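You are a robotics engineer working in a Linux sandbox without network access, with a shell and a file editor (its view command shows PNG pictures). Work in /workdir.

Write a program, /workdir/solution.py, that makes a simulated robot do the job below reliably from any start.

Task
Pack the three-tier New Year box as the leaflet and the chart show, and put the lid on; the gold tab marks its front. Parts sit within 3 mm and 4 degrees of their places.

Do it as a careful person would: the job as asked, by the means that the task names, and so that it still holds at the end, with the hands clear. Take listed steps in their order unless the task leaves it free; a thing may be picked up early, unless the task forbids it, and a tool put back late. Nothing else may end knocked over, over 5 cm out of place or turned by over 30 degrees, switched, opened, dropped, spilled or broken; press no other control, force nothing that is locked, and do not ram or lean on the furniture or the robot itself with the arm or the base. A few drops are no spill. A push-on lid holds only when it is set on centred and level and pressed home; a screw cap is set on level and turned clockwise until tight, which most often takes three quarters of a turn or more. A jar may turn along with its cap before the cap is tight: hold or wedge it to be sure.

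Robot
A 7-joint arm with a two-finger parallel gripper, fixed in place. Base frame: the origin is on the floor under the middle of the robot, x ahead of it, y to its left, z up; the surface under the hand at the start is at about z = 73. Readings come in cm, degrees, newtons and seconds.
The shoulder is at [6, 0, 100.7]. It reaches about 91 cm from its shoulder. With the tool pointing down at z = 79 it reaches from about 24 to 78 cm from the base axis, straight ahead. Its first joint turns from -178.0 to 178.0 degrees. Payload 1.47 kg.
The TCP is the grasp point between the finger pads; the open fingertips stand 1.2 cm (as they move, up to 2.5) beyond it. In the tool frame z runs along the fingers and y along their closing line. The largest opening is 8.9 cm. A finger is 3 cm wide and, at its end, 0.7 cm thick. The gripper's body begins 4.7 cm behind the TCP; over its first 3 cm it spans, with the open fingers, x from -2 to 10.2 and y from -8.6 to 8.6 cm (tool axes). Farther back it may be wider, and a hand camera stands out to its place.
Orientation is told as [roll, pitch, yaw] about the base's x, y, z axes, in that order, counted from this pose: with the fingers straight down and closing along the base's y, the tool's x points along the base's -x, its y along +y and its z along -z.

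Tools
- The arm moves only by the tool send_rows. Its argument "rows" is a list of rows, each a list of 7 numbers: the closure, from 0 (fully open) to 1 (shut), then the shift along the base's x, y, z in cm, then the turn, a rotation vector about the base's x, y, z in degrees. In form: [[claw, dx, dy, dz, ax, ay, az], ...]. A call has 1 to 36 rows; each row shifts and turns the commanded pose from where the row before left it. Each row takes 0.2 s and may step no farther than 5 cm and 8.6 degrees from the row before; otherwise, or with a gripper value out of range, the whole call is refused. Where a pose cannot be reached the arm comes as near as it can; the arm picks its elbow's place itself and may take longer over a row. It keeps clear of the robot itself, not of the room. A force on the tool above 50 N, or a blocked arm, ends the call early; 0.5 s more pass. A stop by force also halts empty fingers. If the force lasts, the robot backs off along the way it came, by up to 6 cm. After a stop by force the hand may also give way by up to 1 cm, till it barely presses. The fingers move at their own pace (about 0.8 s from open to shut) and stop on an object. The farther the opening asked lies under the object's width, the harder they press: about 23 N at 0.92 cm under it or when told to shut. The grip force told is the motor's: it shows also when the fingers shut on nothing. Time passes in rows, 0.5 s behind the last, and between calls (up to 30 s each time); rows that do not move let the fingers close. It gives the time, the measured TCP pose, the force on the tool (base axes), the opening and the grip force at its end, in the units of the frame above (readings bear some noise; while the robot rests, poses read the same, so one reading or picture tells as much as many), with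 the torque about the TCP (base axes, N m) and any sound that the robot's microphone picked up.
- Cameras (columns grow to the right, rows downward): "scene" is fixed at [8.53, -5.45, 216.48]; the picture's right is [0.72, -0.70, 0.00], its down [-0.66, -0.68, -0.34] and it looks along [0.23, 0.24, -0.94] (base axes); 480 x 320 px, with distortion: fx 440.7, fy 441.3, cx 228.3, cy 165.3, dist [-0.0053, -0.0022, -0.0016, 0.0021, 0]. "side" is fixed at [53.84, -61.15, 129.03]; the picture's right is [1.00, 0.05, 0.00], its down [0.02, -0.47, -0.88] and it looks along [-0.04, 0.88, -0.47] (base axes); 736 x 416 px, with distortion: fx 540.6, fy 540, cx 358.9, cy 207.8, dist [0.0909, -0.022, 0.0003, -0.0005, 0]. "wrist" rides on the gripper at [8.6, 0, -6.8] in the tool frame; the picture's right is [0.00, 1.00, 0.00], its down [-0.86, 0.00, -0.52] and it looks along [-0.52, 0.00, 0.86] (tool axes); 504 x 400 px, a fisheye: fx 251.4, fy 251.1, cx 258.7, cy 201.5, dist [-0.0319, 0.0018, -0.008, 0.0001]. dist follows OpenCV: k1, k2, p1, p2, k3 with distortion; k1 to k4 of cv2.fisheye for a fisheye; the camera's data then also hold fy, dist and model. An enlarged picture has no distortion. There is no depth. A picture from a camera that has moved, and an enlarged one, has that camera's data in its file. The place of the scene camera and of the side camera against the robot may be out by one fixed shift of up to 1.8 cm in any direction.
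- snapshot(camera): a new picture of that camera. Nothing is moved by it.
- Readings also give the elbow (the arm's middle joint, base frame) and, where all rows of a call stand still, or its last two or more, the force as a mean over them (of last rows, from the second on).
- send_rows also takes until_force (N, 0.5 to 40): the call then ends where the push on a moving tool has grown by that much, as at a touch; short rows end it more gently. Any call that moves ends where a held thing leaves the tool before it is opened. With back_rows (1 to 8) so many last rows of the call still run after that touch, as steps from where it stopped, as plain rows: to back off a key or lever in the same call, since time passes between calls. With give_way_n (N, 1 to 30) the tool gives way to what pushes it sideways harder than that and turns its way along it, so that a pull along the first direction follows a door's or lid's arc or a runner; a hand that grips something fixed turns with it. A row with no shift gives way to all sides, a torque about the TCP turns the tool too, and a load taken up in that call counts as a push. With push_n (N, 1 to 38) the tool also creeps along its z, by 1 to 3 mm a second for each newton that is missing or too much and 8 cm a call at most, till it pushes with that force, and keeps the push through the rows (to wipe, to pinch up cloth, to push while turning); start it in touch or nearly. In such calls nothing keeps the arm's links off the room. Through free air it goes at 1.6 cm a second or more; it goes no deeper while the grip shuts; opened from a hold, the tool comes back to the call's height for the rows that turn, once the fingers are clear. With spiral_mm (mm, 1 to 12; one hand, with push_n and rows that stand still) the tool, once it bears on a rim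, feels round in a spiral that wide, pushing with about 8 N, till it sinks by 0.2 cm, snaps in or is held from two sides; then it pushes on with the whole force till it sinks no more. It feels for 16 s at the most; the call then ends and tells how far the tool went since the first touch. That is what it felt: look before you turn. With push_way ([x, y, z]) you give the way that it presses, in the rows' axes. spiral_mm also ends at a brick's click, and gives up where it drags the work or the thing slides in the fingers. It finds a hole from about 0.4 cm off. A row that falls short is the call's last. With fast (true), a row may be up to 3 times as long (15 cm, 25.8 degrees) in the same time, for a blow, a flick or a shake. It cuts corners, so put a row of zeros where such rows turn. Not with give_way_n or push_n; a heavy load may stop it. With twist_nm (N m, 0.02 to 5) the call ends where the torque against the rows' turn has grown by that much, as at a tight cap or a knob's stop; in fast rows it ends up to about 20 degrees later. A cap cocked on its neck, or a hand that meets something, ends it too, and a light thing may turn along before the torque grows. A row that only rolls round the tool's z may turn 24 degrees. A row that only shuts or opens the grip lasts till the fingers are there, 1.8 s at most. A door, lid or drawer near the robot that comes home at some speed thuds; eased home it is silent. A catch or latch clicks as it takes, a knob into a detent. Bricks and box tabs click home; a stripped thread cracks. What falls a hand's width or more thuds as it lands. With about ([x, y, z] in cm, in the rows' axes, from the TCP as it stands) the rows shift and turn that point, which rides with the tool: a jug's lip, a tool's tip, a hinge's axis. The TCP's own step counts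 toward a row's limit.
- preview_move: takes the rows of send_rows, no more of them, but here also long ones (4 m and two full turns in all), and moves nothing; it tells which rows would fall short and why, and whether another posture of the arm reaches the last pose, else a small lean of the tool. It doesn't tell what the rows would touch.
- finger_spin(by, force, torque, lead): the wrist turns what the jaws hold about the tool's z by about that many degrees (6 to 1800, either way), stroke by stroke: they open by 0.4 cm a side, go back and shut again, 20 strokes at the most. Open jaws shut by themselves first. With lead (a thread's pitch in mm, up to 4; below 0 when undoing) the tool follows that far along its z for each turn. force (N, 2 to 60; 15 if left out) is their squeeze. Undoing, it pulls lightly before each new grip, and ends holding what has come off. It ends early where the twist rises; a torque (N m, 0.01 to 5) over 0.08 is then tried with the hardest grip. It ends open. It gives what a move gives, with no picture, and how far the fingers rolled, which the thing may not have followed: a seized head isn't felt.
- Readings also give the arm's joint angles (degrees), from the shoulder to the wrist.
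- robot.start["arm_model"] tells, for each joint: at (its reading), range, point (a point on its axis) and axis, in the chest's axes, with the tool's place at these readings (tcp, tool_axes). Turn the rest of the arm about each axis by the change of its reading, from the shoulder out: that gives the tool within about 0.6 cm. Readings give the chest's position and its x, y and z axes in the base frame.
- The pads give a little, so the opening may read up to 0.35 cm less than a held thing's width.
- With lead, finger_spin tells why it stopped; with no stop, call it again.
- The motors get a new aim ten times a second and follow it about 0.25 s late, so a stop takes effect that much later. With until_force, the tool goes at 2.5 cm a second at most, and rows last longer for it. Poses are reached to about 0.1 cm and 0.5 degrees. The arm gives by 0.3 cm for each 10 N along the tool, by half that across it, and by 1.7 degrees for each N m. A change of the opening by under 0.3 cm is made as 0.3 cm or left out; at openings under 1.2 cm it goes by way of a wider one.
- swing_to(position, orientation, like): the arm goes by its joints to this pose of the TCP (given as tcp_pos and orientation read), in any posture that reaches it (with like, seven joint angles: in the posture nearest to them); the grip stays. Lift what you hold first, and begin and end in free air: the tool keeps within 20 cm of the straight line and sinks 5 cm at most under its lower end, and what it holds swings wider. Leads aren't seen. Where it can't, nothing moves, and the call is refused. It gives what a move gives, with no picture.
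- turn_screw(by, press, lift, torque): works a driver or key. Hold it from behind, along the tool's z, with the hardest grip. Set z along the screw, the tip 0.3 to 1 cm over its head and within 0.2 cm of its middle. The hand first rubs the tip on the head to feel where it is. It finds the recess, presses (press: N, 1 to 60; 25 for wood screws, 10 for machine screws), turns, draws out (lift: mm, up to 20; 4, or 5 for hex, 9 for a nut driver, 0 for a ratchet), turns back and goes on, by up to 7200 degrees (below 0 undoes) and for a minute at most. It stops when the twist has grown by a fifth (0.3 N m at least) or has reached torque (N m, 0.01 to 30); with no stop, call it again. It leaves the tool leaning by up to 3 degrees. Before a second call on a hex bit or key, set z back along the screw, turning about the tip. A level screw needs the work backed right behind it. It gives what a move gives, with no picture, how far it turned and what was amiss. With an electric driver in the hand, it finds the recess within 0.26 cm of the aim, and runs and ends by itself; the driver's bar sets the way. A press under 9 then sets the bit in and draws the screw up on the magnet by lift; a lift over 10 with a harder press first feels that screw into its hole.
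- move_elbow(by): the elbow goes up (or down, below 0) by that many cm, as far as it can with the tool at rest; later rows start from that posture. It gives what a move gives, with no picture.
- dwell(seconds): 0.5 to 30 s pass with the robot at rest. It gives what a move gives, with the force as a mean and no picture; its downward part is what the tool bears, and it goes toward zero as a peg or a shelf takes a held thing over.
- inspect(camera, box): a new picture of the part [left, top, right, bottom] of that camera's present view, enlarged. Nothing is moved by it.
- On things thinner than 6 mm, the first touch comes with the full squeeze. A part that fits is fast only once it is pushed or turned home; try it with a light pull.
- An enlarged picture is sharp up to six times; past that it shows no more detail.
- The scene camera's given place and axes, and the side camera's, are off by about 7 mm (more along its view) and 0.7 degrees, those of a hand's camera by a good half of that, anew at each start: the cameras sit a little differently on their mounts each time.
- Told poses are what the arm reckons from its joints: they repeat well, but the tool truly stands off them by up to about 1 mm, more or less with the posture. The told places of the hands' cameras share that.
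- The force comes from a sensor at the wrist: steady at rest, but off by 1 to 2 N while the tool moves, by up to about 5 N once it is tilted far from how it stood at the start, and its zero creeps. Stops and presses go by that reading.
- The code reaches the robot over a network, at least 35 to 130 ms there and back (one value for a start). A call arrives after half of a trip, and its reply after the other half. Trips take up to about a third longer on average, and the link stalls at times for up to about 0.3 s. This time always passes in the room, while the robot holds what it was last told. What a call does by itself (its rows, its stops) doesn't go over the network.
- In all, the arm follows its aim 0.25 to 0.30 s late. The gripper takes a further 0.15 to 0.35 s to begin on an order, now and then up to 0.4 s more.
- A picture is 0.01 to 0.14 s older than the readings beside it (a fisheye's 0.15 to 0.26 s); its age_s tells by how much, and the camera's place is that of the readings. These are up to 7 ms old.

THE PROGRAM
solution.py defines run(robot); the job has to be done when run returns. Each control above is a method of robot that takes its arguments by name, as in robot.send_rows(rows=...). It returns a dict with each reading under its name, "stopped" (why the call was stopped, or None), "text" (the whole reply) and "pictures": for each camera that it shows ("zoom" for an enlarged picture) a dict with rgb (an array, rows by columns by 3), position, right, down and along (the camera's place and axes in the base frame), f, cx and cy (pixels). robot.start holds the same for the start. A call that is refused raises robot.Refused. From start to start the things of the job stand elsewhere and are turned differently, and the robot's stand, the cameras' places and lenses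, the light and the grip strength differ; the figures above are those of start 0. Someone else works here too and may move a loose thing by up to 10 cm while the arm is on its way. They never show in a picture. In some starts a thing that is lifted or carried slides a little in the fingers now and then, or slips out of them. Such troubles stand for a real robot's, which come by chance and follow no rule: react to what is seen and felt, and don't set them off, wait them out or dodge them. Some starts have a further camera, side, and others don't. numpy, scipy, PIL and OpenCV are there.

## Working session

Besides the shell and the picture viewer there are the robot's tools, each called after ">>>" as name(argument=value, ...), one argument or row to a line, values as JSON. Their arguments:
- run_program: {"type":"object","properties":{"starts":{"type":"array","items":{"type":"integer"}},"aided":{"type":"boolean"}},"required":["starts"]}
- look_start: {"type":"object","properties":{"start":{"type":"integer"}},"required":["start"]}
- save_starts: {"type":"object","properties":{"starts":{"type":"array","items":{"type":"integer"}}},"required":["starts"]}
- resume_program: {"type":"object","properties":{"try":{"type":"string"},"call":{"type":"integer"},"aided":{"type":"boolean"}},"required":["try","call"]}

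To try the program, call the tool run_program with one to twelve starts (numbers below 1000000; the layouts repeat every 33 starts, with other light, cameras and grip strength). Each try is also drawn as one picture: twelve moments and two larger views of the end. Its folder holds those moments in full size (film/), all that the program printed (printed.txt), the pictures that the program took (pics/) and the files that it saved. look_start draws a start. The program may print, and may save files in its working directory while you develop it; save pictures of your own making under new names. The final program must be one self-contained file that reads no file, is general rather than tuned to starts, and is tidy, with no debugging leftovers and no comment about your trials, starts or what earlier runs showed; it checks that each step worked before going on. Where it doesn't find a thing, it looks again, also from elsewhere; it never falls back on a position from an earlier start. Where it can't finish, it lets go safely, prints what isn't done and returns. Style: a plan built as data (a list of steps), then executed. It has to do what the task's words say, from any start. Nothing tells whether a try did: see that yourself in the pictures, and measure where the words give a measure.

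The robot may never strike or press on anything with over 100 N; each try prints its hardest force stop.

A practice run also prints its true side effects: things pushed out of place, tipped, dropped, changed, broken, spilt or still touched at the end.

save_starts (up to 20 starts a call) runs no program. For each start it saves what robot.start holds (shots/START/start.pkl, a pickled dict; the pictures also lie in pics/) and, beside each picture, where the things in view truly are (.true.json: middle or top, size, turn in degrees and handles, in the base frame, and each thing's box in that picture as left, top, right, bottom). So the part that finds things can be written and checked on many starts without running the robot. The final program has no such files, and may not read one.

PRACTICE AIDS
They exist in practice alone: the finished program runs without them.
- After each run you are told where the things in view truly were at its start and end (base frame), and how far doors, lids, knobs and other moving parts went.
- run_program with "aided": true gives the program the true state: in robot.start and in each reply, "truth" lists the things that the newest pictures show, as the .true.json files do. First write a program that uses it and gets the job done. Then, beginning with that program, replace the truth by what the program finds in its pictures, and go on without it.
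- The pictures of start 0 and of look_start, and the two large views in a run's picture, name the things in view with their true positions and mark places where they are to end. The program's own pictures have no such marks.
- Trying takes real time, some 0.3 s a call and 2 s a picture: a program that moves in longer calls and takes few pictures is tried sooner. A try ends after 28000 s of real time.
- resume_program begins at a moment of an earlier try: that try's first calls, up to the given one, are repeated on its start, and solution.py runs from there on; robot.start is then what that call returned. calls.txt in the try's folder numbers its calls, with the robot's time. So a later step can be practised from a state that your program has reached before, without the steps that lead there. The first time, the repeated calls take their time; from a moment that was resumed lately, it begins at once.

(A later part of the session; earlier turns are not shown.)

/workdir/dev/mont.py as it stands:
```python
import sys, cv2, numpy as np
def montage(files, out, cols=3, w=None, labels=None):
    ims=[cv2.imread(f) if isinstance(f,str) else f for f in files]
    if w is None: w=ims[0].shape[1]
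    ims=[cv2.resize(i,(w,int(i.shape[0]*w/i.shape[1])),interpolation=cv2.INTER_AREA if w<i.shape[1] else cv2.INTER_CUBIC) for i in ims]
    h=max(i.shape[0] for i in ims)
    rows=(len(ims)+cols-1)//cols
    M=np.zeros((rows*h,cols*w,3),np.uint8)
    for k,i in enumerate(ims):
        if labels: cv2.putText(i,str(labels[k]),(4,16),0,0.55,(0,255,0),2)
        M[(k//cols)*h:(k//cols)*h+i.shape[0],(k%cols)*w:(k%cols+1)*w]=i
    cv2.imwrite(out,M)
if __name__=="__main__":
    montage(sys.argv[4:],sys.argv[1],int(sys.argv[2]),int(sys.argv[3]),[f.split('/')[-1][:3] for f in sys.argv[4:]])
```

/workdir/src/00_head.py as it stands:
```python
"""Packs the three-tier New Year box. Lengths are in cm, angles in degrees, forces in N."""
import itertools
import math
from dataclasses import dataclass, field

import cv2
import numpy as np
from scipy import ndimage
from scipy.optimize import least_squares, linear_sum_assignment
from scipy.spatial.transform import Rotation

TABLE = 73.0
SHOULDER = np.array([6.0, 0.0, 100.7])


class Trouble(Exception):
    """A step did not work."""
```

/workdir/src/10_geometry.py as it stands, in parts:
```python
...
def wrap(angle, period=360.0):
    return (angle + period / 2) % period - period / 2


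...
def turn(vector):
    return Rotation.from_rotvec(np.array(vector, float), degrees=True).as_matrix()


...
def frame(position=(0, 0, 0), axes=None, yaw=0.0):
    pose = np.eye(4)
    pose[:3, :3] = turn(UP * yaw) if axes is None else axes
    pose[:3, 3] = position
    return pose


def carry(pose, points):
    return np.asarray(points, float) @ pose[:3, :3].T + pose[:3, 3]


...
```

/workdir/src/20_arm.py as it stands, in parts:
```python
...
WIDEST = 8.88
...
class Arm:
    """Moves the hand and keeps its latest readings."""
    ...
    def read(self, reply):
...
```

>>> run_program(
  starts=[12,13,14,15,16,17,18,19,20,21,22],
  aided=true,
)

```text
start 12: the program ran to its end; ended at 21 s after 15 calls; force stops 0; side effects: none; picture: runs/012_start12/film.png
truly, at the start (base frame, cm): footed bottom tier middle [41.1, 11.2, 76.5], turned -97.0 degrees; lacquer tier middle [42.3, 33.9, 75.9], turned 88.0 degrees; lacquer tier middle [60.9, 31.4, 75.9], turned 174.0 degrees; lacquer lid middle [62.2, 52.6, 74.6], turned -92.0 degrees; long divider middle [50.1, 54.1, 75.6], turned -89.0 degrees; long divider middle [47.1, 54.1, 75.6], turned -89.0 degrees; long divider middle [44.1, 54.0, 75.6], turned -89.0 degrees; long divider middle [41.1, 54.0, 75.6], turned -89.0 degrees; long divider middle [38.1, 54.0, 75.6], turned -89.0 degrees; short divider middle [35.1, 54.2, 75.6], turned -89.0 degrees; taro cup middle [69.0, -27.0, 74.8], turned -3.0 degrees; carrot cup middle [68.9, 2.5, 74.8], turned 93.0 degrees; lotus root cup middle [56.4, 12.4, 74.8], turned -89.0 degrees; kelp roll cup middle [34.3, -24.8, 74.8], turned 30.0 degrees; black bean cup middle [57.0, -21.7, 75.8], turned 58.0 degrees; chestnut cup middle [58.7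, -7.4, 75.8], turned 65.0 degrees
truly, at the end (base frame, cm): footed bottom tier middle [41.1, 11.2, 76.5], turned -97.0 degrees; lacquer tier middle [42.3, 33.9, 75.9], turned 88.0 degrees; lacquer tier middle [60.9, 31.4, 75.9], turned 174.0 degrees; lacquer lid middle [62.2, 52.6, 74.6], turned -92.0 degrees; long divider middle [50.1, 54.1, 75.6], turned -89.0 degrees; long divider middle [47.1, 54.1, 75.6], turned -89.0 degrees; long divider middle [44.1, 54.0, 75.6], turned -89.0 degrees; long divider middle [41.1, 54.0, 75.6], turned -89.0 degrees; long divider middle [38.1, 54.0, 75.6], turned -89.0 degrees; short divider middle [35.1, 54.2, 75.6], turned -89.0 degrees; taro cup middle [69.0, -27.0, 74.8], turned -3.0 degrees; carrot cup middle [68.9, 2.5, 74.8], turned 93.0 degrees; lotus root cup middle [56.4, 12.4, 74.8], turned -89.0 degrees; kelp roll cup middle [34.3, -24.8, 74.8], turned 30.0 degrees; black bean cup middle [57.0, -21.7, 75.8], turned 58.0 degrees; chestnut cup middle [58.7, -7.4, 75.8], turned 65.0 degrees

start 13: the program ran to its end; ended at 18 s after 15 calls; force stops 0; side effects: none; picture: runs/012_start13/film.png
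truly, at the start (base frame, cm): footed bottom tier middle [45.0, 39.4, 76.5], turned -42.0 degrees; lacquer tier middle [20.5, 46.3, 75.9], turned -38.0 degrees; lacquer tier middle [35.8, 58.8, 75.9], turned -47.0 degrees; lacquer lid middle [19.8, 74.9, 74.6], turned -37.0 degrees; long divider middle [11.9, 64.0, 75.6], turned -45.0 degrees; long divider middle [9.8, 61.9, 75.6], turned -45.0 degrees; long divider middle [7.7, 59.8, 75.6], turned -45.0 degrees; long divider middle [5.5, 57.7, 75.6], turned -45.0 degrees; long divider middle [3.4, 55.6, 75.6], turned -45.0 degrees; short divider middle [1.1, 53.6, 75.6], turned -45.0 degrees; taro cup middle [63.6, -5.8, 75.5], turned -127.0 degrees; carrot cup middle [70.3, 20.3, 75.8], turned -68.0 degrees; lotus root cup middle [34.0, 27.1, 74.8], turned -104.0 degrees; kelp roll cup middle [78.5, 14.3, 75.8], turned 64.0 degrees; black bean cup middle [80.2, 3.1, 74.8], turned -64.0 degrees; chestnut cup middle [43.2, 14.6, 75.4], turned -50.0 degrees
truly, at the end (base frame, cm): footed bottom tier middle [45.0, 39.4, 76.5], turned -42.0 degrees; lacquer tier middle [20.5, 46.3, 75.9], turned -38.0 degrees; lacquer tier middle [35.8, 58.8, 75.9], turned -47.0 degrees; lacquer lid middle [19.8, 74.9, 74.6], turned -37.0 degrees; long divider middle [11.9, 64.0, 75.6], turned -45.0 degrees; long divider middle [9.8, 61.9, 75.6], turned -45.0 degrees; long divider middle [7.7, 59.8, 75.6], turned -45.0 degrees; long divider middle [5.5, 57.7, 75.6], turned -45.0 degrees; long divider middle [3.4, 55.6, 75.6], turned -45.0 degrees; short divider middle [1.1, 53.6, 75.6], turned -45.0 degrees; taro cup middle [63.6, -5.8, 75.5], turned -127.0 degrees; carrot cup middle [70.3, 20.3, 75.8], turned -68.0 degrees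; lotus root cup middle [34.0, 27.1, 74.8], turned -104.0 degrees; kelp roll cup middle [78.5, 14.3, 75.8], turned 64.0 degrees; black bean cup middle [80.2, 3.1, 74.8], turned -64.0 degrees; chestnut cup middle [43.2, 14.6, 75.4], turned -50.0 degrees

start 14: the program ran to its end; ended at 27 s after 16 calls; force stops 0; side effects: none; picture: runs/012_start14/film.png
truly, at the start (base frame, cm): footed bottom tier middle [51.7, -4.3, 76.5], turned -92.0 degrees; lacquer tier middle [35.1, 17.1, 75.9], turned -91.0 degrees; lacquer tier middle [56.0, 18.3, 75.9], turned -76.0 degrees; lacquer lid middle [57.7, 41.2, 74.6], turned 167.0 degrees; long divider middle [44.3, 37.9, 75.6], turned -87.0 degrees; long divider middle [41.3, 37.8, 75.6], turned -87.0 degrees; long divider middle [38.3, 37.6, 75.6], turned -87.0 degrees; long divider middle [35.3, 37.4, 75.6], turned -87.0 degrees; long divider middle [32.3, 37.3, 75.6], turned -87.0 degrees; short divider middle [29.3, 37.3, 75.6], turned -87.0 degrees; taro cup middle [50.3, -28.8, 75.8], turned 14.0 degrees; carrot cup middle [68.1, -18.3, 74.8], turned -72.0 degrees; lotus root cup middle [35.5, -21.1, 75.8], turned 99.0 degrees; kelp roll cup middle [66.0, -45.0, 74.8], turned 51.0 degrees; black bean cup middle [33.1, -5.1, 74.8], turned -59.0 degrees; chestnut cup middle [28.5, -16.0, 74.8], turned 164.0 degrees
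truly, at the end (base frame, cm): footed bottom tier middle [51.7, -4.3, 76.5], turned -92.0 degrees; lacquer tier middle [35.1, 17.1, 75.9], turned -91.0 degrees; lacquer tier middle [56.0, 18.3, 75.9], turned -76.0 degrees; lacquer lid middle [57.7, 41.2, 74.6], turned 167.0 degrees; long divider middle [44.3, 37.9, 75.6], turned -87.0 degrees; long divider middle [41.3, 37.8, 75.6], turned -87.0 degrees; long divider middle [38.3, 37.6, 75.6], turned -87.0 degrees; long divider middle [35.3, 37.4, 75.6], turned -87.0 degrees; long divider middle [32.3, 37.3, 75.6], turned -87.0 degrees; short divider middle [29.3, 37.3, 75.6], turned -87.0 degrees; taro cup middle [50.3, -28.8, 75.8], turned 14.0 degrees; carrot cup middle [68.1, -18.3, 74.8], turned -72.0 degrees; lotus root cup middle [35.5, -21.1, 75.8], turned 99.0 degrees; kelp roll cup middle [66.0, -45.0, 74.8], turned 51.0 degrees; black bean cup middle [33.1, -5.1, 74.8], turned -59.0 degrees; chestnut cup middle [28.5, -16.0, 74.8], turned 164.0 degrees

start 15: the program ran to its end; ended at 22 s after 15 calls; force stops 0; side effects: none; picture: runs/012_start15/film.png
truly, at the start (base frame, cm): footed bottom tier middle [54.6, 10.8, 76.5], turned -93.0 degrees; lacquer tier middle [42.3, 30.1, 75.9], turned -89.0 degrees; lacquer tier middle [62.5, 31.9, 75.9], turned -78.0 degrees; lacquer lid middle [63.7, 53.4, 74.6], turned -2.0 degrees; long divider middle [51.2, 55.1, 75.6], turned -79.0 degrees; long divider middle [48.2, 54.6, 75.6], turned -79.0 degrees; long divider middle [45.3, 54.0, 75.6], turned -79.0 degrees; long divider middle [42.3, 53.5, 75.6], turned -79.0 degrees; long divider middle [39.4, 52.9, 75.6], turned -79.0 degrees; short divider middle [36.4,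 52.6, 75.6], turned -79.0 degrees; taro cup middle [46.5, -8.2, 75.8], turned 78.0 degrees; carrot cup middle [56.2, -10.3, 75.8], turned 142.0 degrees; lotus root cup middle [35.0, 13.6, 74.8], turned 96.0 degrees; kelp roll cup middle [36.9, -17.9, 74.8], turned 61.0 degrees; black bean cup middle [69.4, 5.1, 74.8], turned -112.0 degrees; chestnut cup middle [31.2, -5.8, 74.8], turned -138.0 degrees
truly, at the end (base frame, cm): footed bottom tier middle [54.6, 10.8, 76.5], turned -93.0 degrees; lacquer tier middle [42.3, 30.1, 75.9], turned -89.0 degrees; lacquer tier middle [62.5, 31.9, 75.9], turned -78.0 degrees; lacquer lid middle [63.7, 53.4, 74.6], turned -2.0 degrees; long divider middle [51.2, 55.1, 75.6], turned -79.0 degrees; long divider middle [48.2, 54.6, 75.6], turned -79.0 degrees; long divider middle [45.3, 54.0, 75.6], turned -79.0 degrees; long divider middle [42.3, 53.5, 75.6], turned -79.0 degrees; long divider middle [39.4, 52.9, 75.6], turned -79.0 degrees; short divider middle [36.4, 52.6, 75.6], turned -79.0 degrees; taro cup middle [46.5, -8.2, 75.8], turned 78.0 degrees; carrot cup middle [56.2, -10.3, 75.8], turned 142.0 degrees; lotus root cup middle [35.0, 13.6, 74.8], turned 96.0 degrees; kelp roll cup middle [36.9, -17.9, 74.8], turned 61.0 degrees; black bean cup middle [69.4, 5.1, 74.8], turned -112.0 degrees; chestnut cup middle [31.2, -5.8, 74.8], turned -138.0 degrees

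start 16: the program ran to its end; ended at 22 s after 15 calls; force stops 0; side effects: none; picture: runs/012_start16/film.png
truly, at the start (base frame, cm): footed bottom tier middle [47.6, 41.0, 76.5], turned 44.0 degrees; lacquer tier middle [22.4, 44.5, 75.9], turned -47.0 degrees; lacquer tier middle [35.5, 57.4, 75.9], turned -52.0 degrees; lacquer lid middle [18.3, 75.7, 74.6], turned 44.0 degrees; long divider middle [12.3, 66.6, 75.6], turned -44.0 degrees; long divider middle [10.2, 64.5, 75.6], turned -44.0 degrees; long divider middle [8.1, 62.3, 75.6], turned -44.0 degrees; long divider middle [6.0, 60.1, 75.6], turned -44.0 degrees; long divider middle [4.0, 58.0, 75.6], turned -44.0 degrees; short divider middle [1.7, 55.9, 75.6], turned -44.0 degrees; taro cup middle [51.4, 2.9, 74.8], turned 133.0 degrees; carrot cup middle [40.5, 26.6, 74.8], turned 51.0 degrees; lotus root cup middle [31.5, 29.5, 74.8], turned 129.0 degrees; kelp roll cup middle [56.4, 14.3, 75.8], turned 11.0 degrees; black bean cup middle [63.6, 27.7, 75.8], turned 170.0 degrees; chestnut cup middle [58.6, -2.4, 74.8], turned -73.0 degrees
truly, at the end (base frame, cm): footed bottom tier middle [47.6, 41.0, 76.5], turned 44.0 degrees; lacquer tier middle [22.4, 44.5, 75.9], turned -47.0 degrees; lacquer tier middle [35.5, 57.4, 75.9], turned -52.0 degrees; lacquer lid middle [18.3, 75.7, 74.6], turned 44.0 degrees; long divider middle [12.3, 66.6, 75.6], turned -44.0 degrees; long divider middle [10.2, 64.5, 75.6], turned -44.0 degrees; long divider middle [8.1, 62.3, 75.6], turned -44.0 degrees; long divider middle [6.0, 60.1, 75.6], turned -44.0 degrees; long divider middle [4.0, 58.0, 75.6], turned -44.0 degrees; short divider middle [1.7, 55.9, 75.6], turned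 -44.0 degrees; taro cup middle [51.4, 2.9, 74.8], turned 133.0 degrees; carrot cup middle [40.5, 26.6, 74.8], turned 51.0 degrees; lotus root cup middle [31.5, 29.5, 74.8], turned 129.0 degrees; kelp roll cup middle [56.4, 14.3, 75.8], turned 11.0 degrees; black bean cup middle [63.6, 27.7, 75.8], turned 170.0 degrees; chestnut cup middle [58.6, -2.4, 74.8], turned -73.0 degrees

start 17: the program ran to its end; ended at 24 s after 15 calls; force stops 0; side effects: none; picture: runs/012_start17/film.png
truly, at the start (base frame, cm): footed bottom tier middle [59.3, 5.3, 76.5], turned -89.0 degrees; lacquer tier middle [46.9, 26.0, 75.9], turned 168.0 degrees; lacquer tier middle [65.8, 26.0, 75.9], turned -90.0 degrees; lacquer lid middle [68.3, 43.6, 74.6], turned -180.0 degrees; long divider middle [55.0, 48.8, 75.6], turned -82.0 degrees; long divider middle [52.0, 48.4, 75.6], turned -82.0 degrees; long divider middle [49.0, 48.0, 75.6], turned -82.0 degrees; long divider middle [46.0, 47.6, 75.6], turned -82.0 degrees; long divider middle [43.1, 47.2, 75.6], turned -82.0 degrees; short divider middle [40.1, 47.0, 75.6], turned -82.0 degrees; taro cup middle [48.7, -8.2, 75.8], turned 110.0 degrees; carrot cup middle [59.8, -35.2, 75.8], turned -27.0 degrees; lotus root cup middle [40.0, -9.3, 74.8], turned 156.0 degrees; kelp roll cup middle [76.7, -17.3, 74.8], turned -151.0 degrees; black bean cup middle [59.9, -28.0, 75.8], turned 86.0 degrees; chestnut cup middle [41.8, 5.3, 74.8], turned -48.0 degrees
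truly, at the end (base frame, cm): footed bottom tier middle [59.3, 5.3, 76.5], turned -89.0 degrees; lacquer tier middle [46.9, 26.0, 75.9], turned 168.0 degrees; lacquer tier middle [65.8, 26.0, 75.9], turned -90.0 degrees; lacquer lid middle [68.3, 43.6, 74.6], turned -180.0 degrees; long divider middle [55.0, 48.8, 75.6], turned -82.0 degrees; long divider middle [52.0, 48.4, 75.6], turned -82.0 degrees; long divider middle [49.0, 48.0, 75.6], turned -82.0 degrees; long divider middle [46.0, 47.6, 75.6], turned -82.0 degrees; long divider middle [43.1, 47.2, 75.6], turned -82.0 degrees; short divider middle [40.1, 47.0, 75.6], turned -82.0 degrees; taro cup middle [48.7, -8.2, 75.8], turned 110.0 degrees; carrot cup middle [59.8, -35.2, 75.8], turned -27.0 degrees; lotus root cup middle [40.0, -9.3, 74.8], turned 156.0 degrees; kelp roll cup middle [76.7, -17.3, 74.8], turned -151.0 degrees; black bean cup middle [59.9, -28.0, 75.8], turned 86.0 degrees; chestnut cup middle [41.8, 5.3, 74.8], turned -48.0 degrees

start 18: the program ran to its end; ended at 22 s after 15 calls; force stops 0; side effects: none; picture: runs/012_start18/film.png
truly, at the start (base frame, cm): footed bottom tier middle [40.7, 35.1, 76.5], turned -45.0 degrees; lacquer tier middle [17.2, 40.6, 75.9], turned -52.0 degrees; lacquer tier middle [31.3, 55.4, 75.9], turned 135.0 degrees; lacquer lid middle [18.6, 67.4, 74.6], turned -45.0 degrees; long divider middle [7.6, 61.8, 75.6], turned -37.0 degrees; long divider middle [5.8, 59.4, 75.6], turned -37.0 degrees; long divider middle [4.0, 57.0, 75.6], turned -37.0 degrees; long divider middle [2.1, 54.6, 75.6], turned -37.0 degrees; long divider middle [0.3, 52.3, 75.6], turned -37.0 degrees; short divider middle [-1.7, 50.0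, 75.6], turned -37.0 degrees; taro cup middle [43.5, 18.8, 75.8], turned 64.0 degrees; carrot cup middle [38.8, 10.8, 74.8], turned -34.0 degrees; lotus root cup middle [52.2, 12.5, 75.8], turned 85.0 degrees; kelp roll cup middle [75.7, 22.5, 74.8], turned -19.0 degrees; black bean cup middle [53.0, 45.0, 74.8], turned -116.0 degrees; chestnut cup middle [32.5, 20.5, 74.8], turned -31.0 degrees
truly, at the end (base frame, cm): footed bottom tier middle [40.7, 35.1, 76.5], turned -45.0 degrees; lacquer tier middle [17.2, 40.6, 75.9], turned -52.0 degrees; lacquer tier middle [31.3, 55.4, 75.9], turned 135.0 degrees; lacquer lid middle [18.6, 67.4, 74.6], turned -45.0 degrees; long divider middle [7.6, 61.8, 75.6], turned -37.0 degrees; long divider middle [5.8, 59.4, 75.6], turned -37.0 degrees; long divider middle [4.0, 57.0, 75.6], turned -37.0 degrees; long divider middle [2.1, 54.6, 75.6], turned -37.0 degrees; long divider middle [0.3, 52.3, 75.6], turned -37.0 degrees; short divider middle [-1.7, 50.0, 75.6], turned -37.0 degrees; taro cup middle [43.5, 18.8, 75.8], turned 64.0 degrees; carrot cup middle [38.8, 10.8, 74.8], turned -34.0 degrees; lotus root cup middle [52.2, 12.5, 75.8], turned 85.0 degrees; kelp roll cup middle [75.7, 22.5, 74.8], turned -19.0 degrees; black bean cup middle [53.0, 45.0, 74.8], turned -116.0 degrees; chestnut cup middle [32.5, 20.5, 74.8], turned -31.0 degrees

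start 19: the program ran to its end; ended at 22 s after 15 calls; force stops 0; side effects: none; picture: runs/012_start19/film.png
truly, at the start (base frame, cm): footed bottom tier middle [51.4, 0.9, 76.5], turned -178.0 degrees; lacquer tier middle [40.1, 20.1, 75.9], turned -91.0 degrees; lacquer tier middle [63.8, 24.4, 75.9], turned 94.0 degrees; lacquer lid middle [61.5, 50.9, 74.6], turned -178.0 degrees; long divider middle [49.4, 42.0, 75.6], turned -84.0 degrees; long divider middle [46.5, 41.6, 75.6], turned -84.0 degrees; long divider middle [43.5, 41.3, 75.6], turned -84.0 degrees; long divider middle [40.5, 41.0, 75.6], turned -84.0 degrees; long divider middle [37.5, 40.6, 75.6], turned -84.0 degrees; short divider middle [34.5, 40.5, 75.6], turned -84.0 degrees; taro cup middle [76.0, -19.6, 74.8], turned 103.0 degrees; carrot cup middle [45.5, -30.9, 75.8], turned -170.0 degrees; lotus root cup middle [60.8, -33.2, 75.8], turned 132.0 degrees; kelp roll cup middle [59.7, -15.2, 75.8], turned 78.0 degrees; black bean cup middle [52.9, -22.9, 75.8], turned -43.0 degrees; chestnut cup middle [68.4, -21.2, 74.8], turned -84.0 degrees
truly, at the end (base frame, cm): footed bottom tier middle [51.4, 0.9, 76.5], turned -178.0 degrees; lacquer tier middle [40.1, 20.1, 75.9], turned -91.0 degrees; lacquer tier middle [63.8, 24.4, 75.9], turned 94.0 degrees; lacquer lid middle [61.5, 50.9, 74.6], turned -178.0 degrees; long divider middle [49.4, 42.0, 75.6], turned -84.0 degrees; long divider middle [46.5, 41.6, 75.6], turned -84.0 degrees; long divider middle [43.5, 41.3, 75.6], turned -84.0 degrees; long divider middle [40.5, 41.0, 75.6], turned -84.0 degrees; long divider middle [37.5, 40.6, 75.6], turned -84.0 degrees; short divider middle [34.5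, 40.5, 75.6], turned -84.0 degrees; taro cup middle [76.0, -19.6, 74.8], turned 103.0 degrees; carrot cup middle [45.5, -30.9, 75.8], turned -170.0 degrees; lotus root cup middle [60.8, -33.2, 75.8], turned 132.0 degrees; kelp roll cup middle [59.7, -15.2, 75.8], turned 78.0 degrees; black bean cup middle [52.9, -22.9, 75.8], turned -43.0 degrees; chestnut cup middle [68.4, -21.2, 74.8], turned -84.0 degrees

start 20: the program ran to its end; ended at 24 s after 15 calls; force stops 0; side effects: none; picture: runs/012_start20/film.png
truly, at the start (base frame, cm): footed bottom tier middle [49.8, -10.9, 76.5], turned -88.0 degrees; lacquer tier middle [35.7, 9.6, 75.9], turned -81.0 degrees; lacquer tier middle [57.1, 9.7, 75.9], turned -80.0 degrees; lacquer lid middle [60.7, 36.3, 74.6], turned -177.0 degrees; long divider middle [47.9, 28.1, 75.6], turned -90.0 degrees; long divider middle [44.9, 28.1, 75.6], turned -90.0 degrees; long divider middle [41.9, 28.1, 75.6], turned -90.0 degrees; long divider middle [38.9, 28.1, 75.6], turned -90.0 degrees; long divider middle [35.9, 28.1, 75.6], turned -90.0 degrees; short divider middle [32.9, 28.3, 75.6], turned -90.0 degrees; taro cup middle [42.1, -24.8, 75.8], turned 160.0 degrees; carrot cup middle [66.7, -60.7, 74.8], turned -1.0 degrees; lotus root cup middle [30.9, -11.8, 74.8], turned -56.0 degrees; kelp roll cup middle [29.7, -37.4, 74.8], turned 108.0 degrees; black bean cup middle [51.6, -49.5, 75.8], turned 69.0 degrees; chestnut cup middle [54.6, -41.0, 75.8], turned 169.0 degrees
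truly, at the end (base frame, cm): footed bottom tier middle [49.8, -10.9, 76.5], turned -88.0 degrees; lacquer tier middle [35.7, 9.6, 75.9], turned -81.0 degrees; lacquer tier middle [57.1, 9.7, 75.9], turned -80.0 degrees; lacquer lid middle [60.7, 36.3, 74.6], turned -177.0 degrees; long divider middle [47.9, 28.1, 75.6], turned -90.0 degrees; long divider middle [44.9, 28.1, 75.6], turned -90.0 degrees; long divider middle [41.9, 28.1, 75.6], turned -90.0 degrees; long divider middle [38.9, 28.1, 75.6], turned -90.0 degrees; long divider middle [35.9, 28.1, 75.6], turned -90.0 degrees; short divider middle [32.9, 28.3, 75.6], turned -90.0 degrees; taro cup middle [42.1, -24.8, 75.8], turned 160.0 degrees; carrot cup middle [66.7, -60.7, 74.8], turned -1.0 degrees; lotus root cup middle [30.9, -11.8, 74.8], turned -56.0 degrees; kelp roll cup middle [29.7, -37.4, 74.8], turned 108.0 degrees; black bean cup middle [51.6, -49.5, 75.8], turned 69.0 degrees; chestnut cup middle [54.6, -41.0, 75.8], turned 169.0 degrees

start 21: the program ran to its end; ended at 25 s after 15 calls; force stops 0; side effects: none; picture: runs/012_start21/film.png
truly, at the start (base frame, cm): footed bottom tier middle [56.7, 12.6, 76.5], turned -89.0 degrees; lacquer tier middle [43.0, 31.4, 75.9], turned -93.0 degrees; lacquer tier middle [62.0, 31.4, 75.9], turned -89.0 degrees; lacquer lid middle [60.3, 52.7, 74.6], turned -93.0 degrees; long divider middle [48.3, 51.4, 75.6], turned -95.0 degrees; long divider middle [45.3, 51.6, 75.6], turned -95.0 degrees; long divider middle [42.3, 51.9, 75.6], turned -95.0 degrees; long divider middle [39.3, 52.1, 75.6], turned -95.0 degrees; long divider middle [36.3, 52.3, 75.6], turned -95.0 degrees; short divider middle [33.3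, 52.8, 75.6], turned -95.0 degrees; taro cup middle [61.1, -17.3, 75.8], turned 159.0 degrees; carrot cup middle [72.5, -9.7, 74.8], turned -174.0 degrees; lotus root cup middle [37.2, 11.2, 74.8], turned 72.0 degrees; kelp roll cup middle [57.2, -43.5, 74.8], turned -19.0 degrees; black bean cup middle [35.5, -0.9, 74.8], turned 95.0 degrees; chestnut cup middle [33.9, -21.6, 74.8], turned -130.0 degrees
truly, at the end (base frame, cm): footed bottom tier middle [56.7, 12.6, 76.5], turned -89.0 degrees; lacquer tier middle [43.0, 31.4, 75.9], turned -93.0 degrees; lacquer tier middle [62.0, 31.4, 75.9], turned -89.0 degrees; lacquer lid middle [60.3, 52.7, 74.6], turned -93.0 degrees; long divider middle [48.3, 51.4, 75.6], turned -95.0 degrees; long divider middle [45.3, 51.6, 75.6], turned -95.0 degrees; long divider middle [42.3, 51.9, 75.6], turned -95.0 degrees; long divider middle [39.3, 52.1, 75.6], turned -95.0 degrees; long divider middle [36.3, 52.3, 75.6], turned -95.0 degrees; short divider middle [33.3, 52.8, 75.6], turned -95.0 degrees; taro cup middle [61.1, -17.3, 75.8], turned 159.0 degrees; carrot cup middle [72.5, -9.7, 74.8], turned -174.0 degrees; lotus root cup middle [37.2, 11.2, 74.8], turned 72.0 degrees; kelp roll cup middle [57.2, -43.5, 74.8], turned -19.0 degrees; black bean cup middle [35.5, -0.9, 74.8], turned 95.0 degrees; chestnut cup middle [33.9, -21.6, 74.8], turned -130.0 degrees

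start 22: the program ran to its end; ended at 24 s after 15 calls; force stops 0; side effects: none; picture: runs/012_start22/film.png
truly, at the start (base frame, cm): footed bottom tier middle [39.2, 33.6, 76.5], turned -46.0 degrees; lacquer tier middle [18.6, 41.2, 75.9], turned -45.0 degrees; lacquer tier middle [33.4, 55.8, 75.9], turned -44.0 degrees; lacquer lid middle [17.6, 69.1, 74.6], turned -34.0 degrees; long divider middle [11.4, 57.8, 75.6], turned -48.0 degrees; long divider middle [9.1, 55.8, 75.6], turned -48.0 degrees; long divider middle [6.9, 53.8, 75.6], turned -48.0 degrees; long divider middle [4.7, 51.8, 75.6], turned -48.0 degrees; long divider middle [2.4, 49.8, 75.6], turned -48.0 degrees; short divider middle [0.1, 47.9, 75.6], turned -48.0 degrees; taro cup middle [72.5, 26.6, 74.8], turned 21.0 degrees; carrot cup middle [59.4, 40.0, 74.8], turned -123.0 degrees; lotus root cup middle [70.4, -8.7, 74.8], turned 50.0 degrees; kelp roll cup middle [78.6, 15.1, 75.5], turned -100.0 degrees; black bean cup middle [27.9, 24.1, 74.8], turned 29.0 degrees; chestnut cup middle [78.3, -1.2, 74.8], turned -118.0 degrees
truly, at the end (base frame, cm): footed bottom tier middle [39.2, 33.6, 76.5], turned -46.0 degrees; lacquer tier middle [18.6, 41.2, 75.9], turned -45.0 degrees; lacquer tier middle [33.4, 55.8, 75.9], turned -44.0 degrees; lacquer lid middle [17.6, 69.1, 74.6], turned -34.0 degrees; long divider middle [11.4, 57.8, 75.6], turned -48.0 degrees; long divider middle [9.1, 55.8, 75.6], turned -48.0 degrees; long divider middle [6.9, 53.8, 75.6], turned -48.0 degrees; long divider middle [4.7, 51.8, 75.6], turned -48.0 degrees; long divider middle [2.4, 49.8, 75.6], turned -48.0 degrees; short divider middle [0.1, 47.9, 75.6],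 turned -48.0 degrees; taro cup middle [72.5, 26.6, 74.8], turned 21.0 degrees; carrot cup middle [59.4, 40.0, 74.8], turned -123.0 degrees; lotus root cup middle [70.4, -8.7, 74.8], turned 50.0 degrees; kelp roll cup middle [78.6, 15.1, 75.5], turned -100.0 degrees; black bean cup middle [27.9, 24.1, 74.8], turned 29.0 degrees; chestnut cup middle [78.3, -1.2, 74.8], turned -118.0 degrees
```

```bash
cd /workdir; cat > dev/data.py <<'EOF'
import glob, pickle, cv2, numpy as np, json, os
def load(run):
    """log with rgb put back: list of (name, kw, reply)"""
    L = pickle.load(open(f'{run}/log.pkl', 'rb'))
    files = sorted(f for f in glob.glob(f'{run}/pics/*.png') if not os.path.basename(f).startswith('000_'))
    k = 0
    for name, kw, r in L:
        if name in ('snapshot', 'inspect') and 'pictures' in r:
            for p in r['pictures'].values():
                p['file'] = files[k]; k += 1
    return L
def with_rgb(p):
    p = dict(p); p['rgb'] = cv2.imread(p['file'])[..., ::-1].copy(); return p
def survey_run(s): return glob.glob(f'/workdir/runs/01[12]_start{s}')[0]
def things(L):
    out = {}
    for name, kw, r in L:
        t = r.get('truth')
        if not t: continue
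        for x in (t if isinstance(t, list) else t.get('things', [])):
            out[(x['name'], tuple(np.round(x['centre'], 0)))] = x
    return list(out.values())
EOF
python3 -c "
import sys; sys.path.insert(0,'dev')
from data import *
L=load(survey_run(0))
print(type(L[3][2]['truth']), str(L[3][2]['truth'])[:900])
for t in things(L): print(t['name'], t['centre'], t.get('yaw'), t.get('size'))
"
```

```text
<class 'list'> [{'name': 'footed bottom tier', 'centre': [45.3, 32.3, 76.5], 'size': [17.6, 18.4, 7.0], 'yaw': 129.0, 'tilt': 0, 'foot_top_z': [73.0, 80.0]}, {'name': 'lacquer tier', 'centre': [24.7, 42.2, 75.9], 'size': [15.6, 15.6, 5.8], 'yaw': -49.0, 'tilt': 0, 'foot_top_z': [73.0, 78.8]}, {'name': 'lacquer tier', 'centre': [41.5, 57.5, 75.9], 'size': [15.6, 15.6, 5.8], 'yaw': -44.0, 'tilt': 0, 'foot_top_z': [73.0, 78.8]}, {'name': 'lacquer lid', 'centre': [28.1, 74.2, 74.6], 'size': [15.6, 15.6, 3.2], 'yaw': -29.0, 'tilt': 0, 'foot_top_z': [73.0, 76.2]}, {'name': 'long divider', 'centre': [17.4, 59.7, 75.6], 'size': [14.4, 0.4, 3.6], 'yaw': -49.0, 'tilt': 0, 'foot_top_z': [73.8, 77.4]}, {'name': 'long divider', 'centre': [15.2, 57.7, 75.6], 'size': [14.4, 0.4, 3.6], 'yaw': -49.0, 'tilt': 0, 'foot_top_z': [73.8, 77.4]}, {'name': 'long divider', 'centre': [12.9, 55.7, 75.6], 'size': [14.4, 0.4, 3.6],
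footed bottom tier [45.3, 32.3, 76.5] 129.0 [17.6, 18.4, 7.0]
lacquer tier [24.7, 42.2, 75.9] -49.0 [15.6, 15.6, 5.8]
lacquer tier [41.5, 57.5, 75.9] -44.0 [15.6, 15.6, 5.8]
lacquer lid [28.1, 74.2, 74.6] -29.0 [15.6, 15.6, 3.2]
long divider [17.4, 59.7, 75.6] -49.0 [14.4, 0.4, 3.6]
long divider [15.2, 57.7, 75.6] -49.0 [14.4, 0.4, 3.6]
long divider [12.9, 55.7, 75.6] -49.0 [14.4, 0.4, 3.6]
long divider [10.7, 53.7, 75.6] -49.0 [14.4, 0.4, 3.6]
long divider [8.4, 51.7, 75.6] -49.0 [14.4, 0.4, 3.6]
short divider [6.0, 49.9, 75.6] -49.0 [8.0, 0.4, 3.6]
taro cup [82.1, 7.2, 75.8] -40.0 [4.6, 4.6, 3.7]
carrot cup [74.9, 15.1, 75.8] -50.0 [4.6, 4.6, 3.7]
lotus root cup [40.8, 11.1, 74.8] 72.0 [4.6, 4.6, 3.7]
kelp roll cup [79.7, 0.5, 75.4] 147.0 [4.6, 4.6, 3.7]
black bean cup [33.3, 22.6, 74.8] -164.0 [4.6, 4.6, 3.7]
chestnut cup [71.0, 33.3, 74.8] 170.0 [4.6, 4.6, 3.7]
```

```bash
cd /workdir; cat dev/meas5.py | head -120; python3 -c "
import sys; sys.path.insert(0,'dev')
from data import *
exec(open('src/00_head.py').read()); exec(open('src/10_geometry.py').read())
for s in range(0,23,3):
    r=load(survey_run(s))[0][2]
    p=r['pictures']['wrist']
    R=Rotation.from_euler('xyz', r['orientation'], degrees=True).as_matrix() @ np.diag([-1.0, 1.0, -1.0])
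    H=frame(r['tcp_pos'],R); C=frame(p['position'],np.c_[p['right'],p['down'],p['along']])
    M=np.linalg.inv(H)@C
    print(s,np.round(M[:3,3],2),np.round(M[:3,2],3),np.round(M[:3,0],3),p['f'],p['cx'],p['cy'],p['dist'], r['joint angles'])
"
```

```text
from meas import *
W[:]=pickle.load(open('/workdir/runs/009_start1/log.pkl','rb'))
x=calib('tcp',range(5),x0=[51.8,0.7,80,-86],verbose=False); he=x[5:]
def fit(l,x):
    C=cam(l,he,'tcp'); rgb=l['cam']['rgb'].astype('f4'); img=rgb[...,0]-rgb[...,1]
    for reach in (20,6,4):
        P,T=square(7.32); F=pose(x); uv,n,s,d=edges(img,C,F(P),F(T)-F(0*T),reach)
        sg=np.sign(((proj(C,x[:3])-uv)*n).sum(1))[:,None]; k=(d*sg).argmax(1); uv=uv+n*s[k][:,None]
        x=least_squares(lambda x:((proj(C,pose(x)(P))-uv)*n).sum(1),x,loss='soft_l1',f_scale=.3).x
    return x
t=np.array([63.7,23.5,78.8,167.]); last=None
for l in W[5:]:
    if l['tag']=='T':
        t=fit(l,t); u=np.array([math.cos(math.radians(t[3]+90)),math.sin(math.radians(t[3]+90)),0])
        print(np.round(t,2), '' if last is None else f"{last['tag']} tcp below rim {78.8-last['tcp'][2]:.2f} half-thickness {(last['tcp']-t[:3])@u-7.8:.2f}")
    else: last=l
0 [ 8.69 -0.1  -6.76] [-0.517  0.001  0.856] [ 0.001  1.    -0.001] 251.4 258.7 201.5 [-0.0319  0.0018 -0.008   0.0001] [52.8, -17.2, 0.0, 132.3, 0.0, 65.0, -127.2]
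3 [ 8.75  0.08 -6.71] [-0.517  0.     0.856] [0.001 1.    0.   ] 251.4 258.7 201.5 [-0.0319  0.0018 -0.008   0.0001] [86.5, -42.7, -60.4, 123.7, -36.4, 82.6, -140.3]
6 [ 8.71 -0.1  -6.74] [-0.517  0.001  0.856] [ 0.     1.    -0.001] 251.4 258.7 201.5 [-0.0319  0.0018 -0.008   0.0001] [33.6, -6.4, 0.0, 117.2, 0.0, 69.3, -146.5]
9 [ 8.62  0.06 -6.74] [-0.517  0.001  0.856] [ 0.  1. -0.] 251.4 258.7 201.5 [-0.0319  0.0018 -0.008   0.0001] [39.2, -9.6, -2.8, 116.3, -0.5, 73.2, -143.4]
12 [ 8.73 -0.05 -6.72] [-0.516 -0.001  0.857] [0.    1.    0.001] 251.4 258.7 201.5 [-0.0319  0.0018 -0.008   0.0001] [68.6, -13.2, -38.2, 120.1, -8.9, 70.6, -146.2]
15 [ 8.8   0.08 -6.69] [-0.517 -0.001  0.856] [-0.001  1.     0.001] 251.4 258.7 201.5 [-0.0319  0.0018 -0.008   0.0001] [31.0, 1.7, 5.4, 108.9, -0.1, 69.5, -143.6]
18 [ 8.56 -0.02 -6.72] [-0.517 -0.001  0.856] [-0.002  1.    -0.   ] 251.4 258.7 201.5 [-0.0319  0.0018 -0.008   0.0001] [28.5, 1.1, 4.2, 108.1, -0.3, 70.8, -147.5]
21 [ 8.69 -0.11 -6.74] [-0.517  0.002  0.856] [ 0.001  1.    -0.001] 251.4 258.7 201.5 [-0.0319  0.0018 -0.008   0.0001] [-41.4, -13.5, 8.7, 116.1, 2.1, 77.2, 146.7]
```

```bash
cd /workdir; cat > src/30_camera.py <<'EOF'
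# ---------------------------------------------------------------- pictures


def corners(low, high):
    return np.array(list(itertools.product(*zip(low, high))), float)


def fingertip(gap):
    """How far the fingertips stand beyond the TCP at an opening."""
    return float(np.interp(gap, [0.0, 2.0, 3.5, 4.9, 6.5, 7.8, WIDEST], [2.5, 2.48, 2.4, 2.25, 1.95, 1.6, 1.2]))


def finger_blocks(gap):
    """Pad, back rib and knuckle of each finger, as opposite corners in the hand's axes."""
    tip, half = fingertip(gap), gap / 2
    blocks = [((-1.6, half, tip - 4.1), (1.6, half + 0.7, tip)),
              ((-0.8, half + 0.7, tip - 4.4), (0.8, half + 1.4, tip - 0.85)),
              ((-1.7, half, -7.0), (1.7, half + 4.2, tip - 4.3))]
    return [(np.multiply(low, (1, side, 1)), np.multiply(high, (1, side, 1))) for low, high in blocks for side in (1, -1)]


class View:
    """A picture of the hand camera, with the place that it was taken from."""

    def __init__(self, picture, hand, gap, camera):
        self.rgb = picture["rgb"].astype(np.float32)
        self.focus = np.array([picture["f"], picture.get("fy", picture["f"])])
        self.middle = np.array([picture["cx"], picture["cy"]])
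        self.bend = picture["dist"] if picture.get("model") == "fisheye" else None
        self.axes = hand[:3, :3].T @ np.c_[picture["right"], picture["down"], picture["along"]]
        self.hand, self.gap, self.camera = hand, gap, camera
        self.clear = self.outside_hand()

    @property
    def pose(self):
        return self.hand @ frame(self.camera.seat + self.camera.error[:3], turn(self.camera.error[3:]) @ self.axes)

    @property
    def eye(self):
        return self.pose[:3, 3]

    def project(self, points):
        pose = self.pose
        local = (np.asarray(points, float) - pose[:3, 3]) @ pose[:3, :3]
        if self.bend is None:
            return local[..., :2] / np.maximum(local[..., 2:], 0.3) * self.focus + self.middle
        across = np.maximum(np.linalg.norm(local[..., :2], axis=-1, keepdims=True), 1e-9)
        angle = np.minimum(np.arctan2(across, local[..., 2:]), 1.3)
        bent = angle * np.polyval(np.r_[self.bend[::-1], 1.0], angle ** 2)
        return local[..., :2] / across * bent * self.focus + self.middle

    def outline(self, points):
        """The pixels that a convex body covers."""
        mask = np.zeros(self.rgb.shape[:2], np.uint8)
        hull = cv2.convexHull(np.clip(self.project(points), -3000, 3000).round().astype(np.int32))
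        return cv2.fillConvexPoly(mask, hull, 1) > 0

    def outside_hand(self):
        """The pixels that show the room, not the hand or the lens's dark edge."""
        clear = np.ones(self.rgb.shape[:2], bool)
        for low, high in finger_blocks(self.gap):
            low, high = np.minimum(low, high) - 0.25, np.maximum(low, high) + 0.25
            clear &= ~self.outline(carry(self.hand, corners(low, high)))
        if self.bend is not None:
            rows, columns = np.indices(clear.shape)
            clear &= (np.hypot(columns - self.middle[0], rows - self.middle[1]) < 0.93 * self.focus[0]) & (rows < 360)
        return clear

    def read(self, pixels, layer):
        shape = pixels.shape[:-1]
        pixels = pixels.reshape(-1, shape[-1], 2).astype(np.float32)
        values = cv2.remap(layer, pixels[..., 0], pixels[..., 1], cv2.INTER_LINEAR)
        return values.reshape(shape + layer.shape[2:])

    def shows(self, points):
        return self.read(self.project(points), self.clear.astype(np.float32)) > 0.99

    def colours(self, points):
        return self.read(self.project(points), self.rgb)


class Camera:
    """The hand camera and what is known of its seat on the hand."""

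    def __init__(self, robot, arm):
        self.robot, self.arm = robot, arm
        picture = robot.start["pictures"]["wrist"]
        self.seat = carry(np.linalg.inv(arm.pose), picture["position"])
        self.error = np.zeros(6)
        self.first = View(picture, arm.pose, arm.gap, self)

    def wide(self):
        return View(self.robot.snapshot(camera="wrist")["pictures"]["wrist"], self.arm.pose, self.arm.gap, self)

    def close(self, points):
        """An enlarged picture round the points."""
        in_hand = carry(np.linalg.inv(self.arm.pose), points)
        pixels = self.first.project(carry(self.first.hand, in_hand))
        limits = np.array(self.first.rgb.shape[1::-1])
        half = np.clip(np.ptp(pixels, axis=0).max() / 2, 40, limits.min() / 2 - 1)
        middle = np.clip((pixels.min(0) + pixels.max(0)) / 2, half, limits - half - 1)
        box = [int(v) for v in np.r_[middle - half, middle + half]]
        return View(self.robot.inspect(camera="wrist", box=box)["pictures"]["zoom"], self.arm.pose, self.arm.gap, self)


class Sheet:
    """A square of a plane, in cells, that pictures are laid out on."""

    def __init__(self, pose, half, cell):
        steps = np.arange(-round(half / cell), round(half / cell) + 1) * cell
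        x, y = np.meshgrid(steps, steps)
        self.cell, self.points = cell, carry(pose, np.stack([x, y, 0 * x], -1))
        self.pose, self.half = pose, steps[-1]

    def place(self, column, row):
        return carry(self.pose, [column * self.cell - self.half, row * self.cell - self.half, 0.0])
EOF
cat > dev/off.py <<'EOF'
"""offline helpers: exec the sources, build Views from logs"""
import sys, glob, types
sys.path.insert(0, '/workdir/dev')
from data import *
from mont import montage
for f in sorted(glob.glob('/workdir/src/*.py')): exec(compile(open(f).read(), f, 'exec'))
class FakeRobot:
    def __init__(s, run, L):
        s.start = dict(L[0][2]); s.start['pictures'] = {k: dict(v, rgb=cv2.imread(f'{run}/pics/000_{k}.png')[..., ::-1].copy()) for k, v in s.start['pictures'].items()}
def views_of(run, which=None):
    L = load(run); rb = FakeRobot(run, L); arm = Arm(rb); cam = Camera(rb, arm); out = []
    for k, (name, kw, r) in enumerate(L):
        if 'tcp_pos' in r and name != 'start': arm.read(r)
        if name in ('snapshot', 'inspect') and 'pictures' in r and (which is None or k in which):
            v = View(with_rgb(list(r['pictures'].values())[0]), arm.pose, arm.gap, cam); v.call = k; out.append(v)
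    return out, L
def bgr(a): return np.ascontiguousarray(np.clip(a, 0, 255).astype(np.uint8)[..., ::-1]) if a.ndim == 3 else cv2.cvtColor(np.clip(a, 0, 255).astype(np.uint8), cv2.COLOR_GRAY2BGR)
EOF
cat > dev/t1.py <<'EOF'
from off import *
ims=[]
for s in map(int,sys.argv[1:]):
    V,L=views_of(survey_run(s))
    T=things(L); rack=[t for t in T if 'divider' in t['name']][0]
    ya=-90 if abs(wrap(rack['yaw']+90))<20 else -45
    c=np.array([50,5,76.]) if ya==-90 else np.array([42,36,76.])
    sh=Sheet(frame(c,yaw=ya),72,0.2)
    best=np.full(sh.points.shape[:2],1e9); im=np.zeros(sh.points.shape,np.float32)
    for v in V:
        d=np.linalg.norm(sh.points-v.eye,axis=-1)+1e6*~v.shows(sh.points)
        m=(d<best)&(d<1e5); im[m]=v.colours(sh.points)[m]; best=np.minimum(best,d)
    ims.append(bgr(im[::-1][150:-170]))
montage(ims,'/workdir/view/m.png',2,labels=sys.argv[1:])
EOF
cd dev; python3 t1.py 0 1 2 3 5 7 8 10
```

```text
(no output)
```

View /workdir/view/m.png

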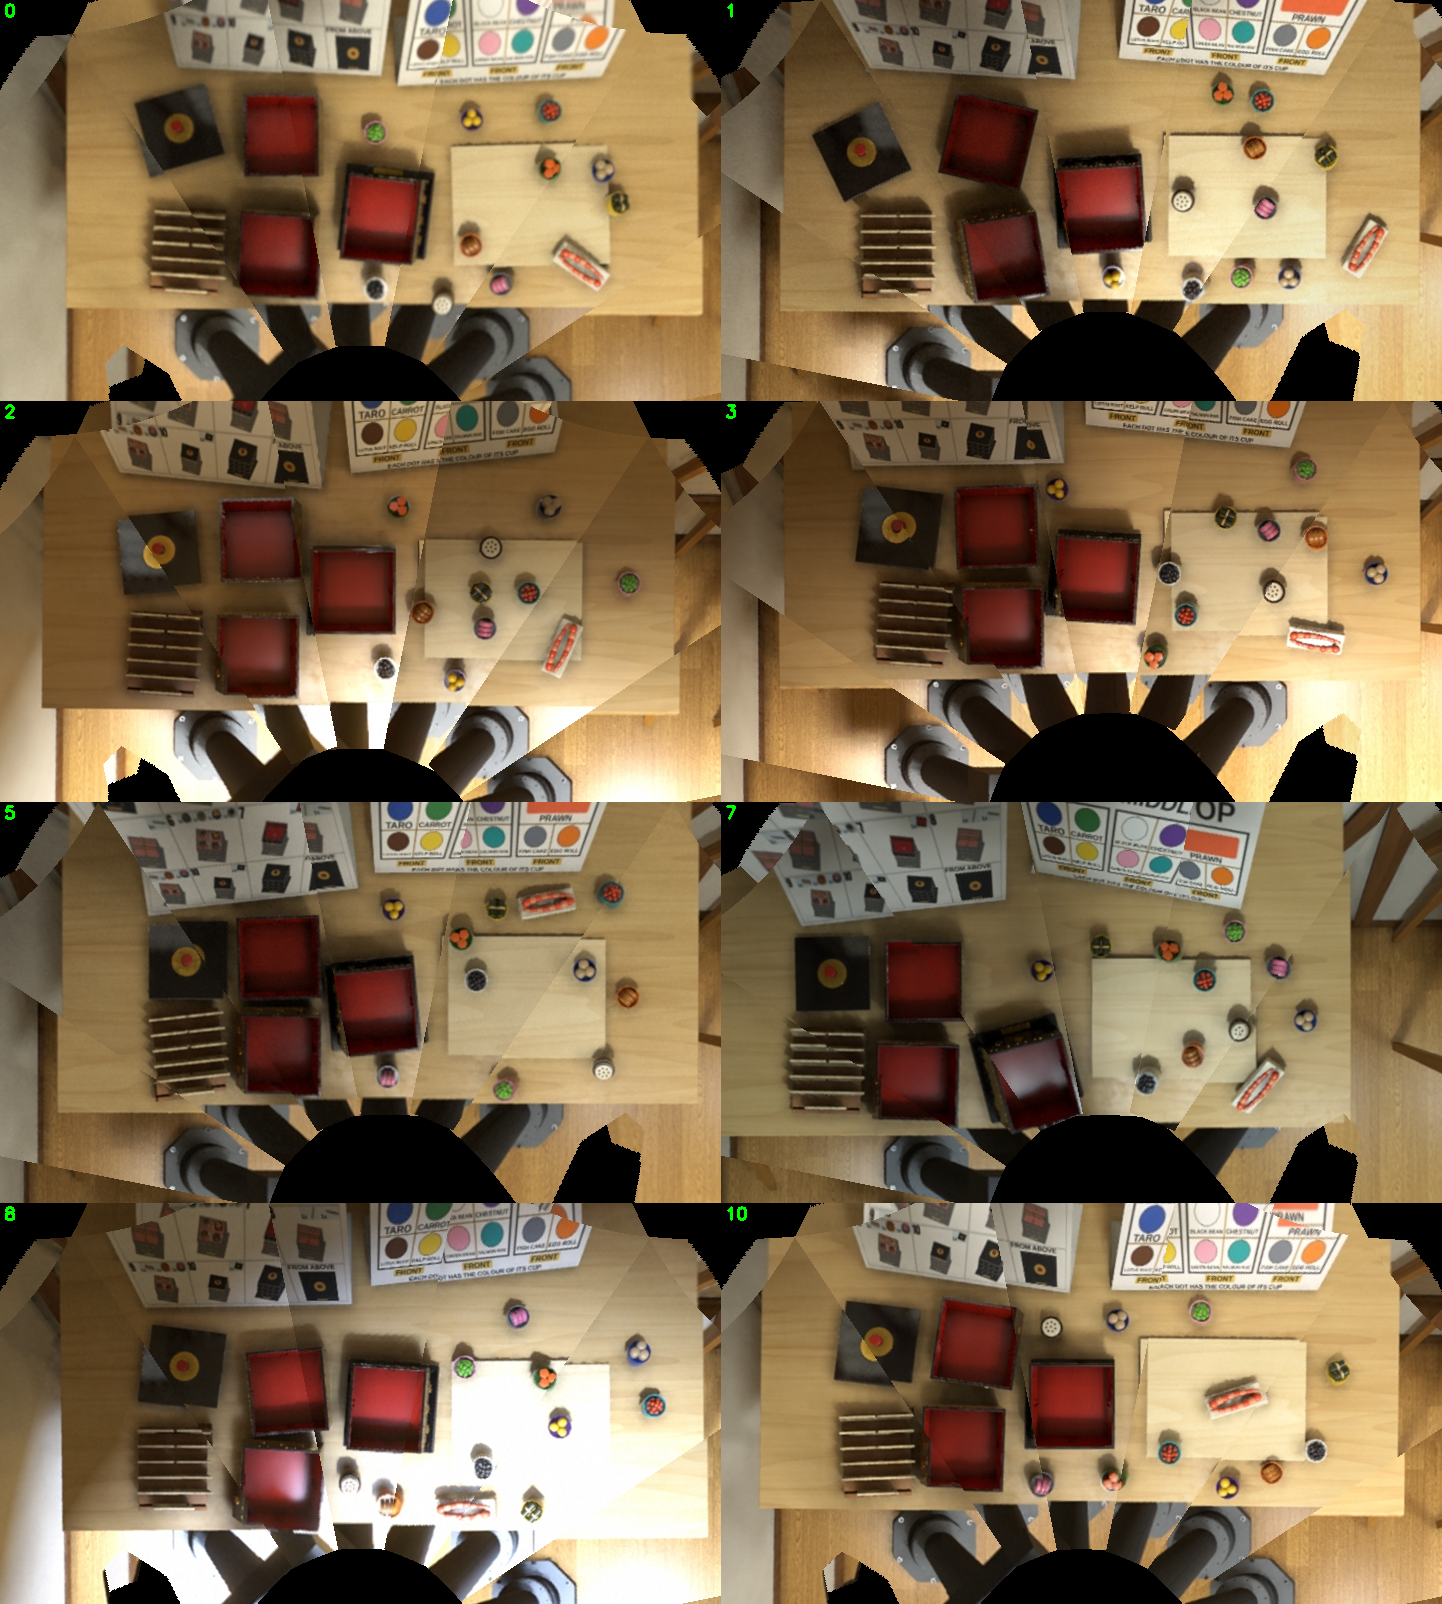

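```bash
cd /workdir/dev; cat > t2.py <<'EOF'
from off import *
import pickle
BL=[((-2,-8.6,-7.7),(2,8.6,-3.1)),((-3.8,-5.5,-16),(3.8,5.5,-7)),((3,-2.5,-15),(10.2,2.5,-4.7)),((-6.5,-3,-14),(0,3,-9)),((-5,-5,-28),(5,5,-16))]
ims=[]
for s in range(23):
    r=pickle.load(open(f'/workdir/shots/{s}/start.pkl','rb'))
    if 'side' not in r['pictures']: continue
    p=r['pictures']['side']
    R=Rotation.from_euler('xyz', r['orientation'], degrees=True).as_matrix() @ np.diag([-1.0, 1.0, -1.0]); H=frame(r['tcp_pos'],R)
    C=np.c_[p['right'],p['down'],p['along']]
    def pr(P):
        l=(P-p['position'])@C; K=np.array([[p['f'],0,p['cx']],[0,p['fy'],p['cy']],[0,0,1]])
        return cv2.projectPoints(l,np.zeros(3),np.zeros(3),K,np.array(p['dist']))[0][:,0]
    c=pr(carry(H,[[2,0,-9.]]))[0]; d=np.linalg.norm(H[:3,3]-p['position']); h=20*p['f']/d; k=400/(2*h)
    M=np.array([[k,0,200-k*c[0]],[0,k,200-k*c[1]]]); im=cv2.warpAffine(bgr(p['rgb']),M,(400,400),flags=cv2.INTER_CUBIC)
    for lo,hi in BL:
        q=pr(carry(H,corners(lo,hi)))*k+M[:,2]; cv2.polylines(im,[cv2.convexHull(q.astype(np.int32))],True,(0,255,255),1)
    ims.append(im)
print(len(ims)); montage(ims[:8],'/workdir/view/m.png',4)
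EOF
python3 t2.py
```

```text
23
```

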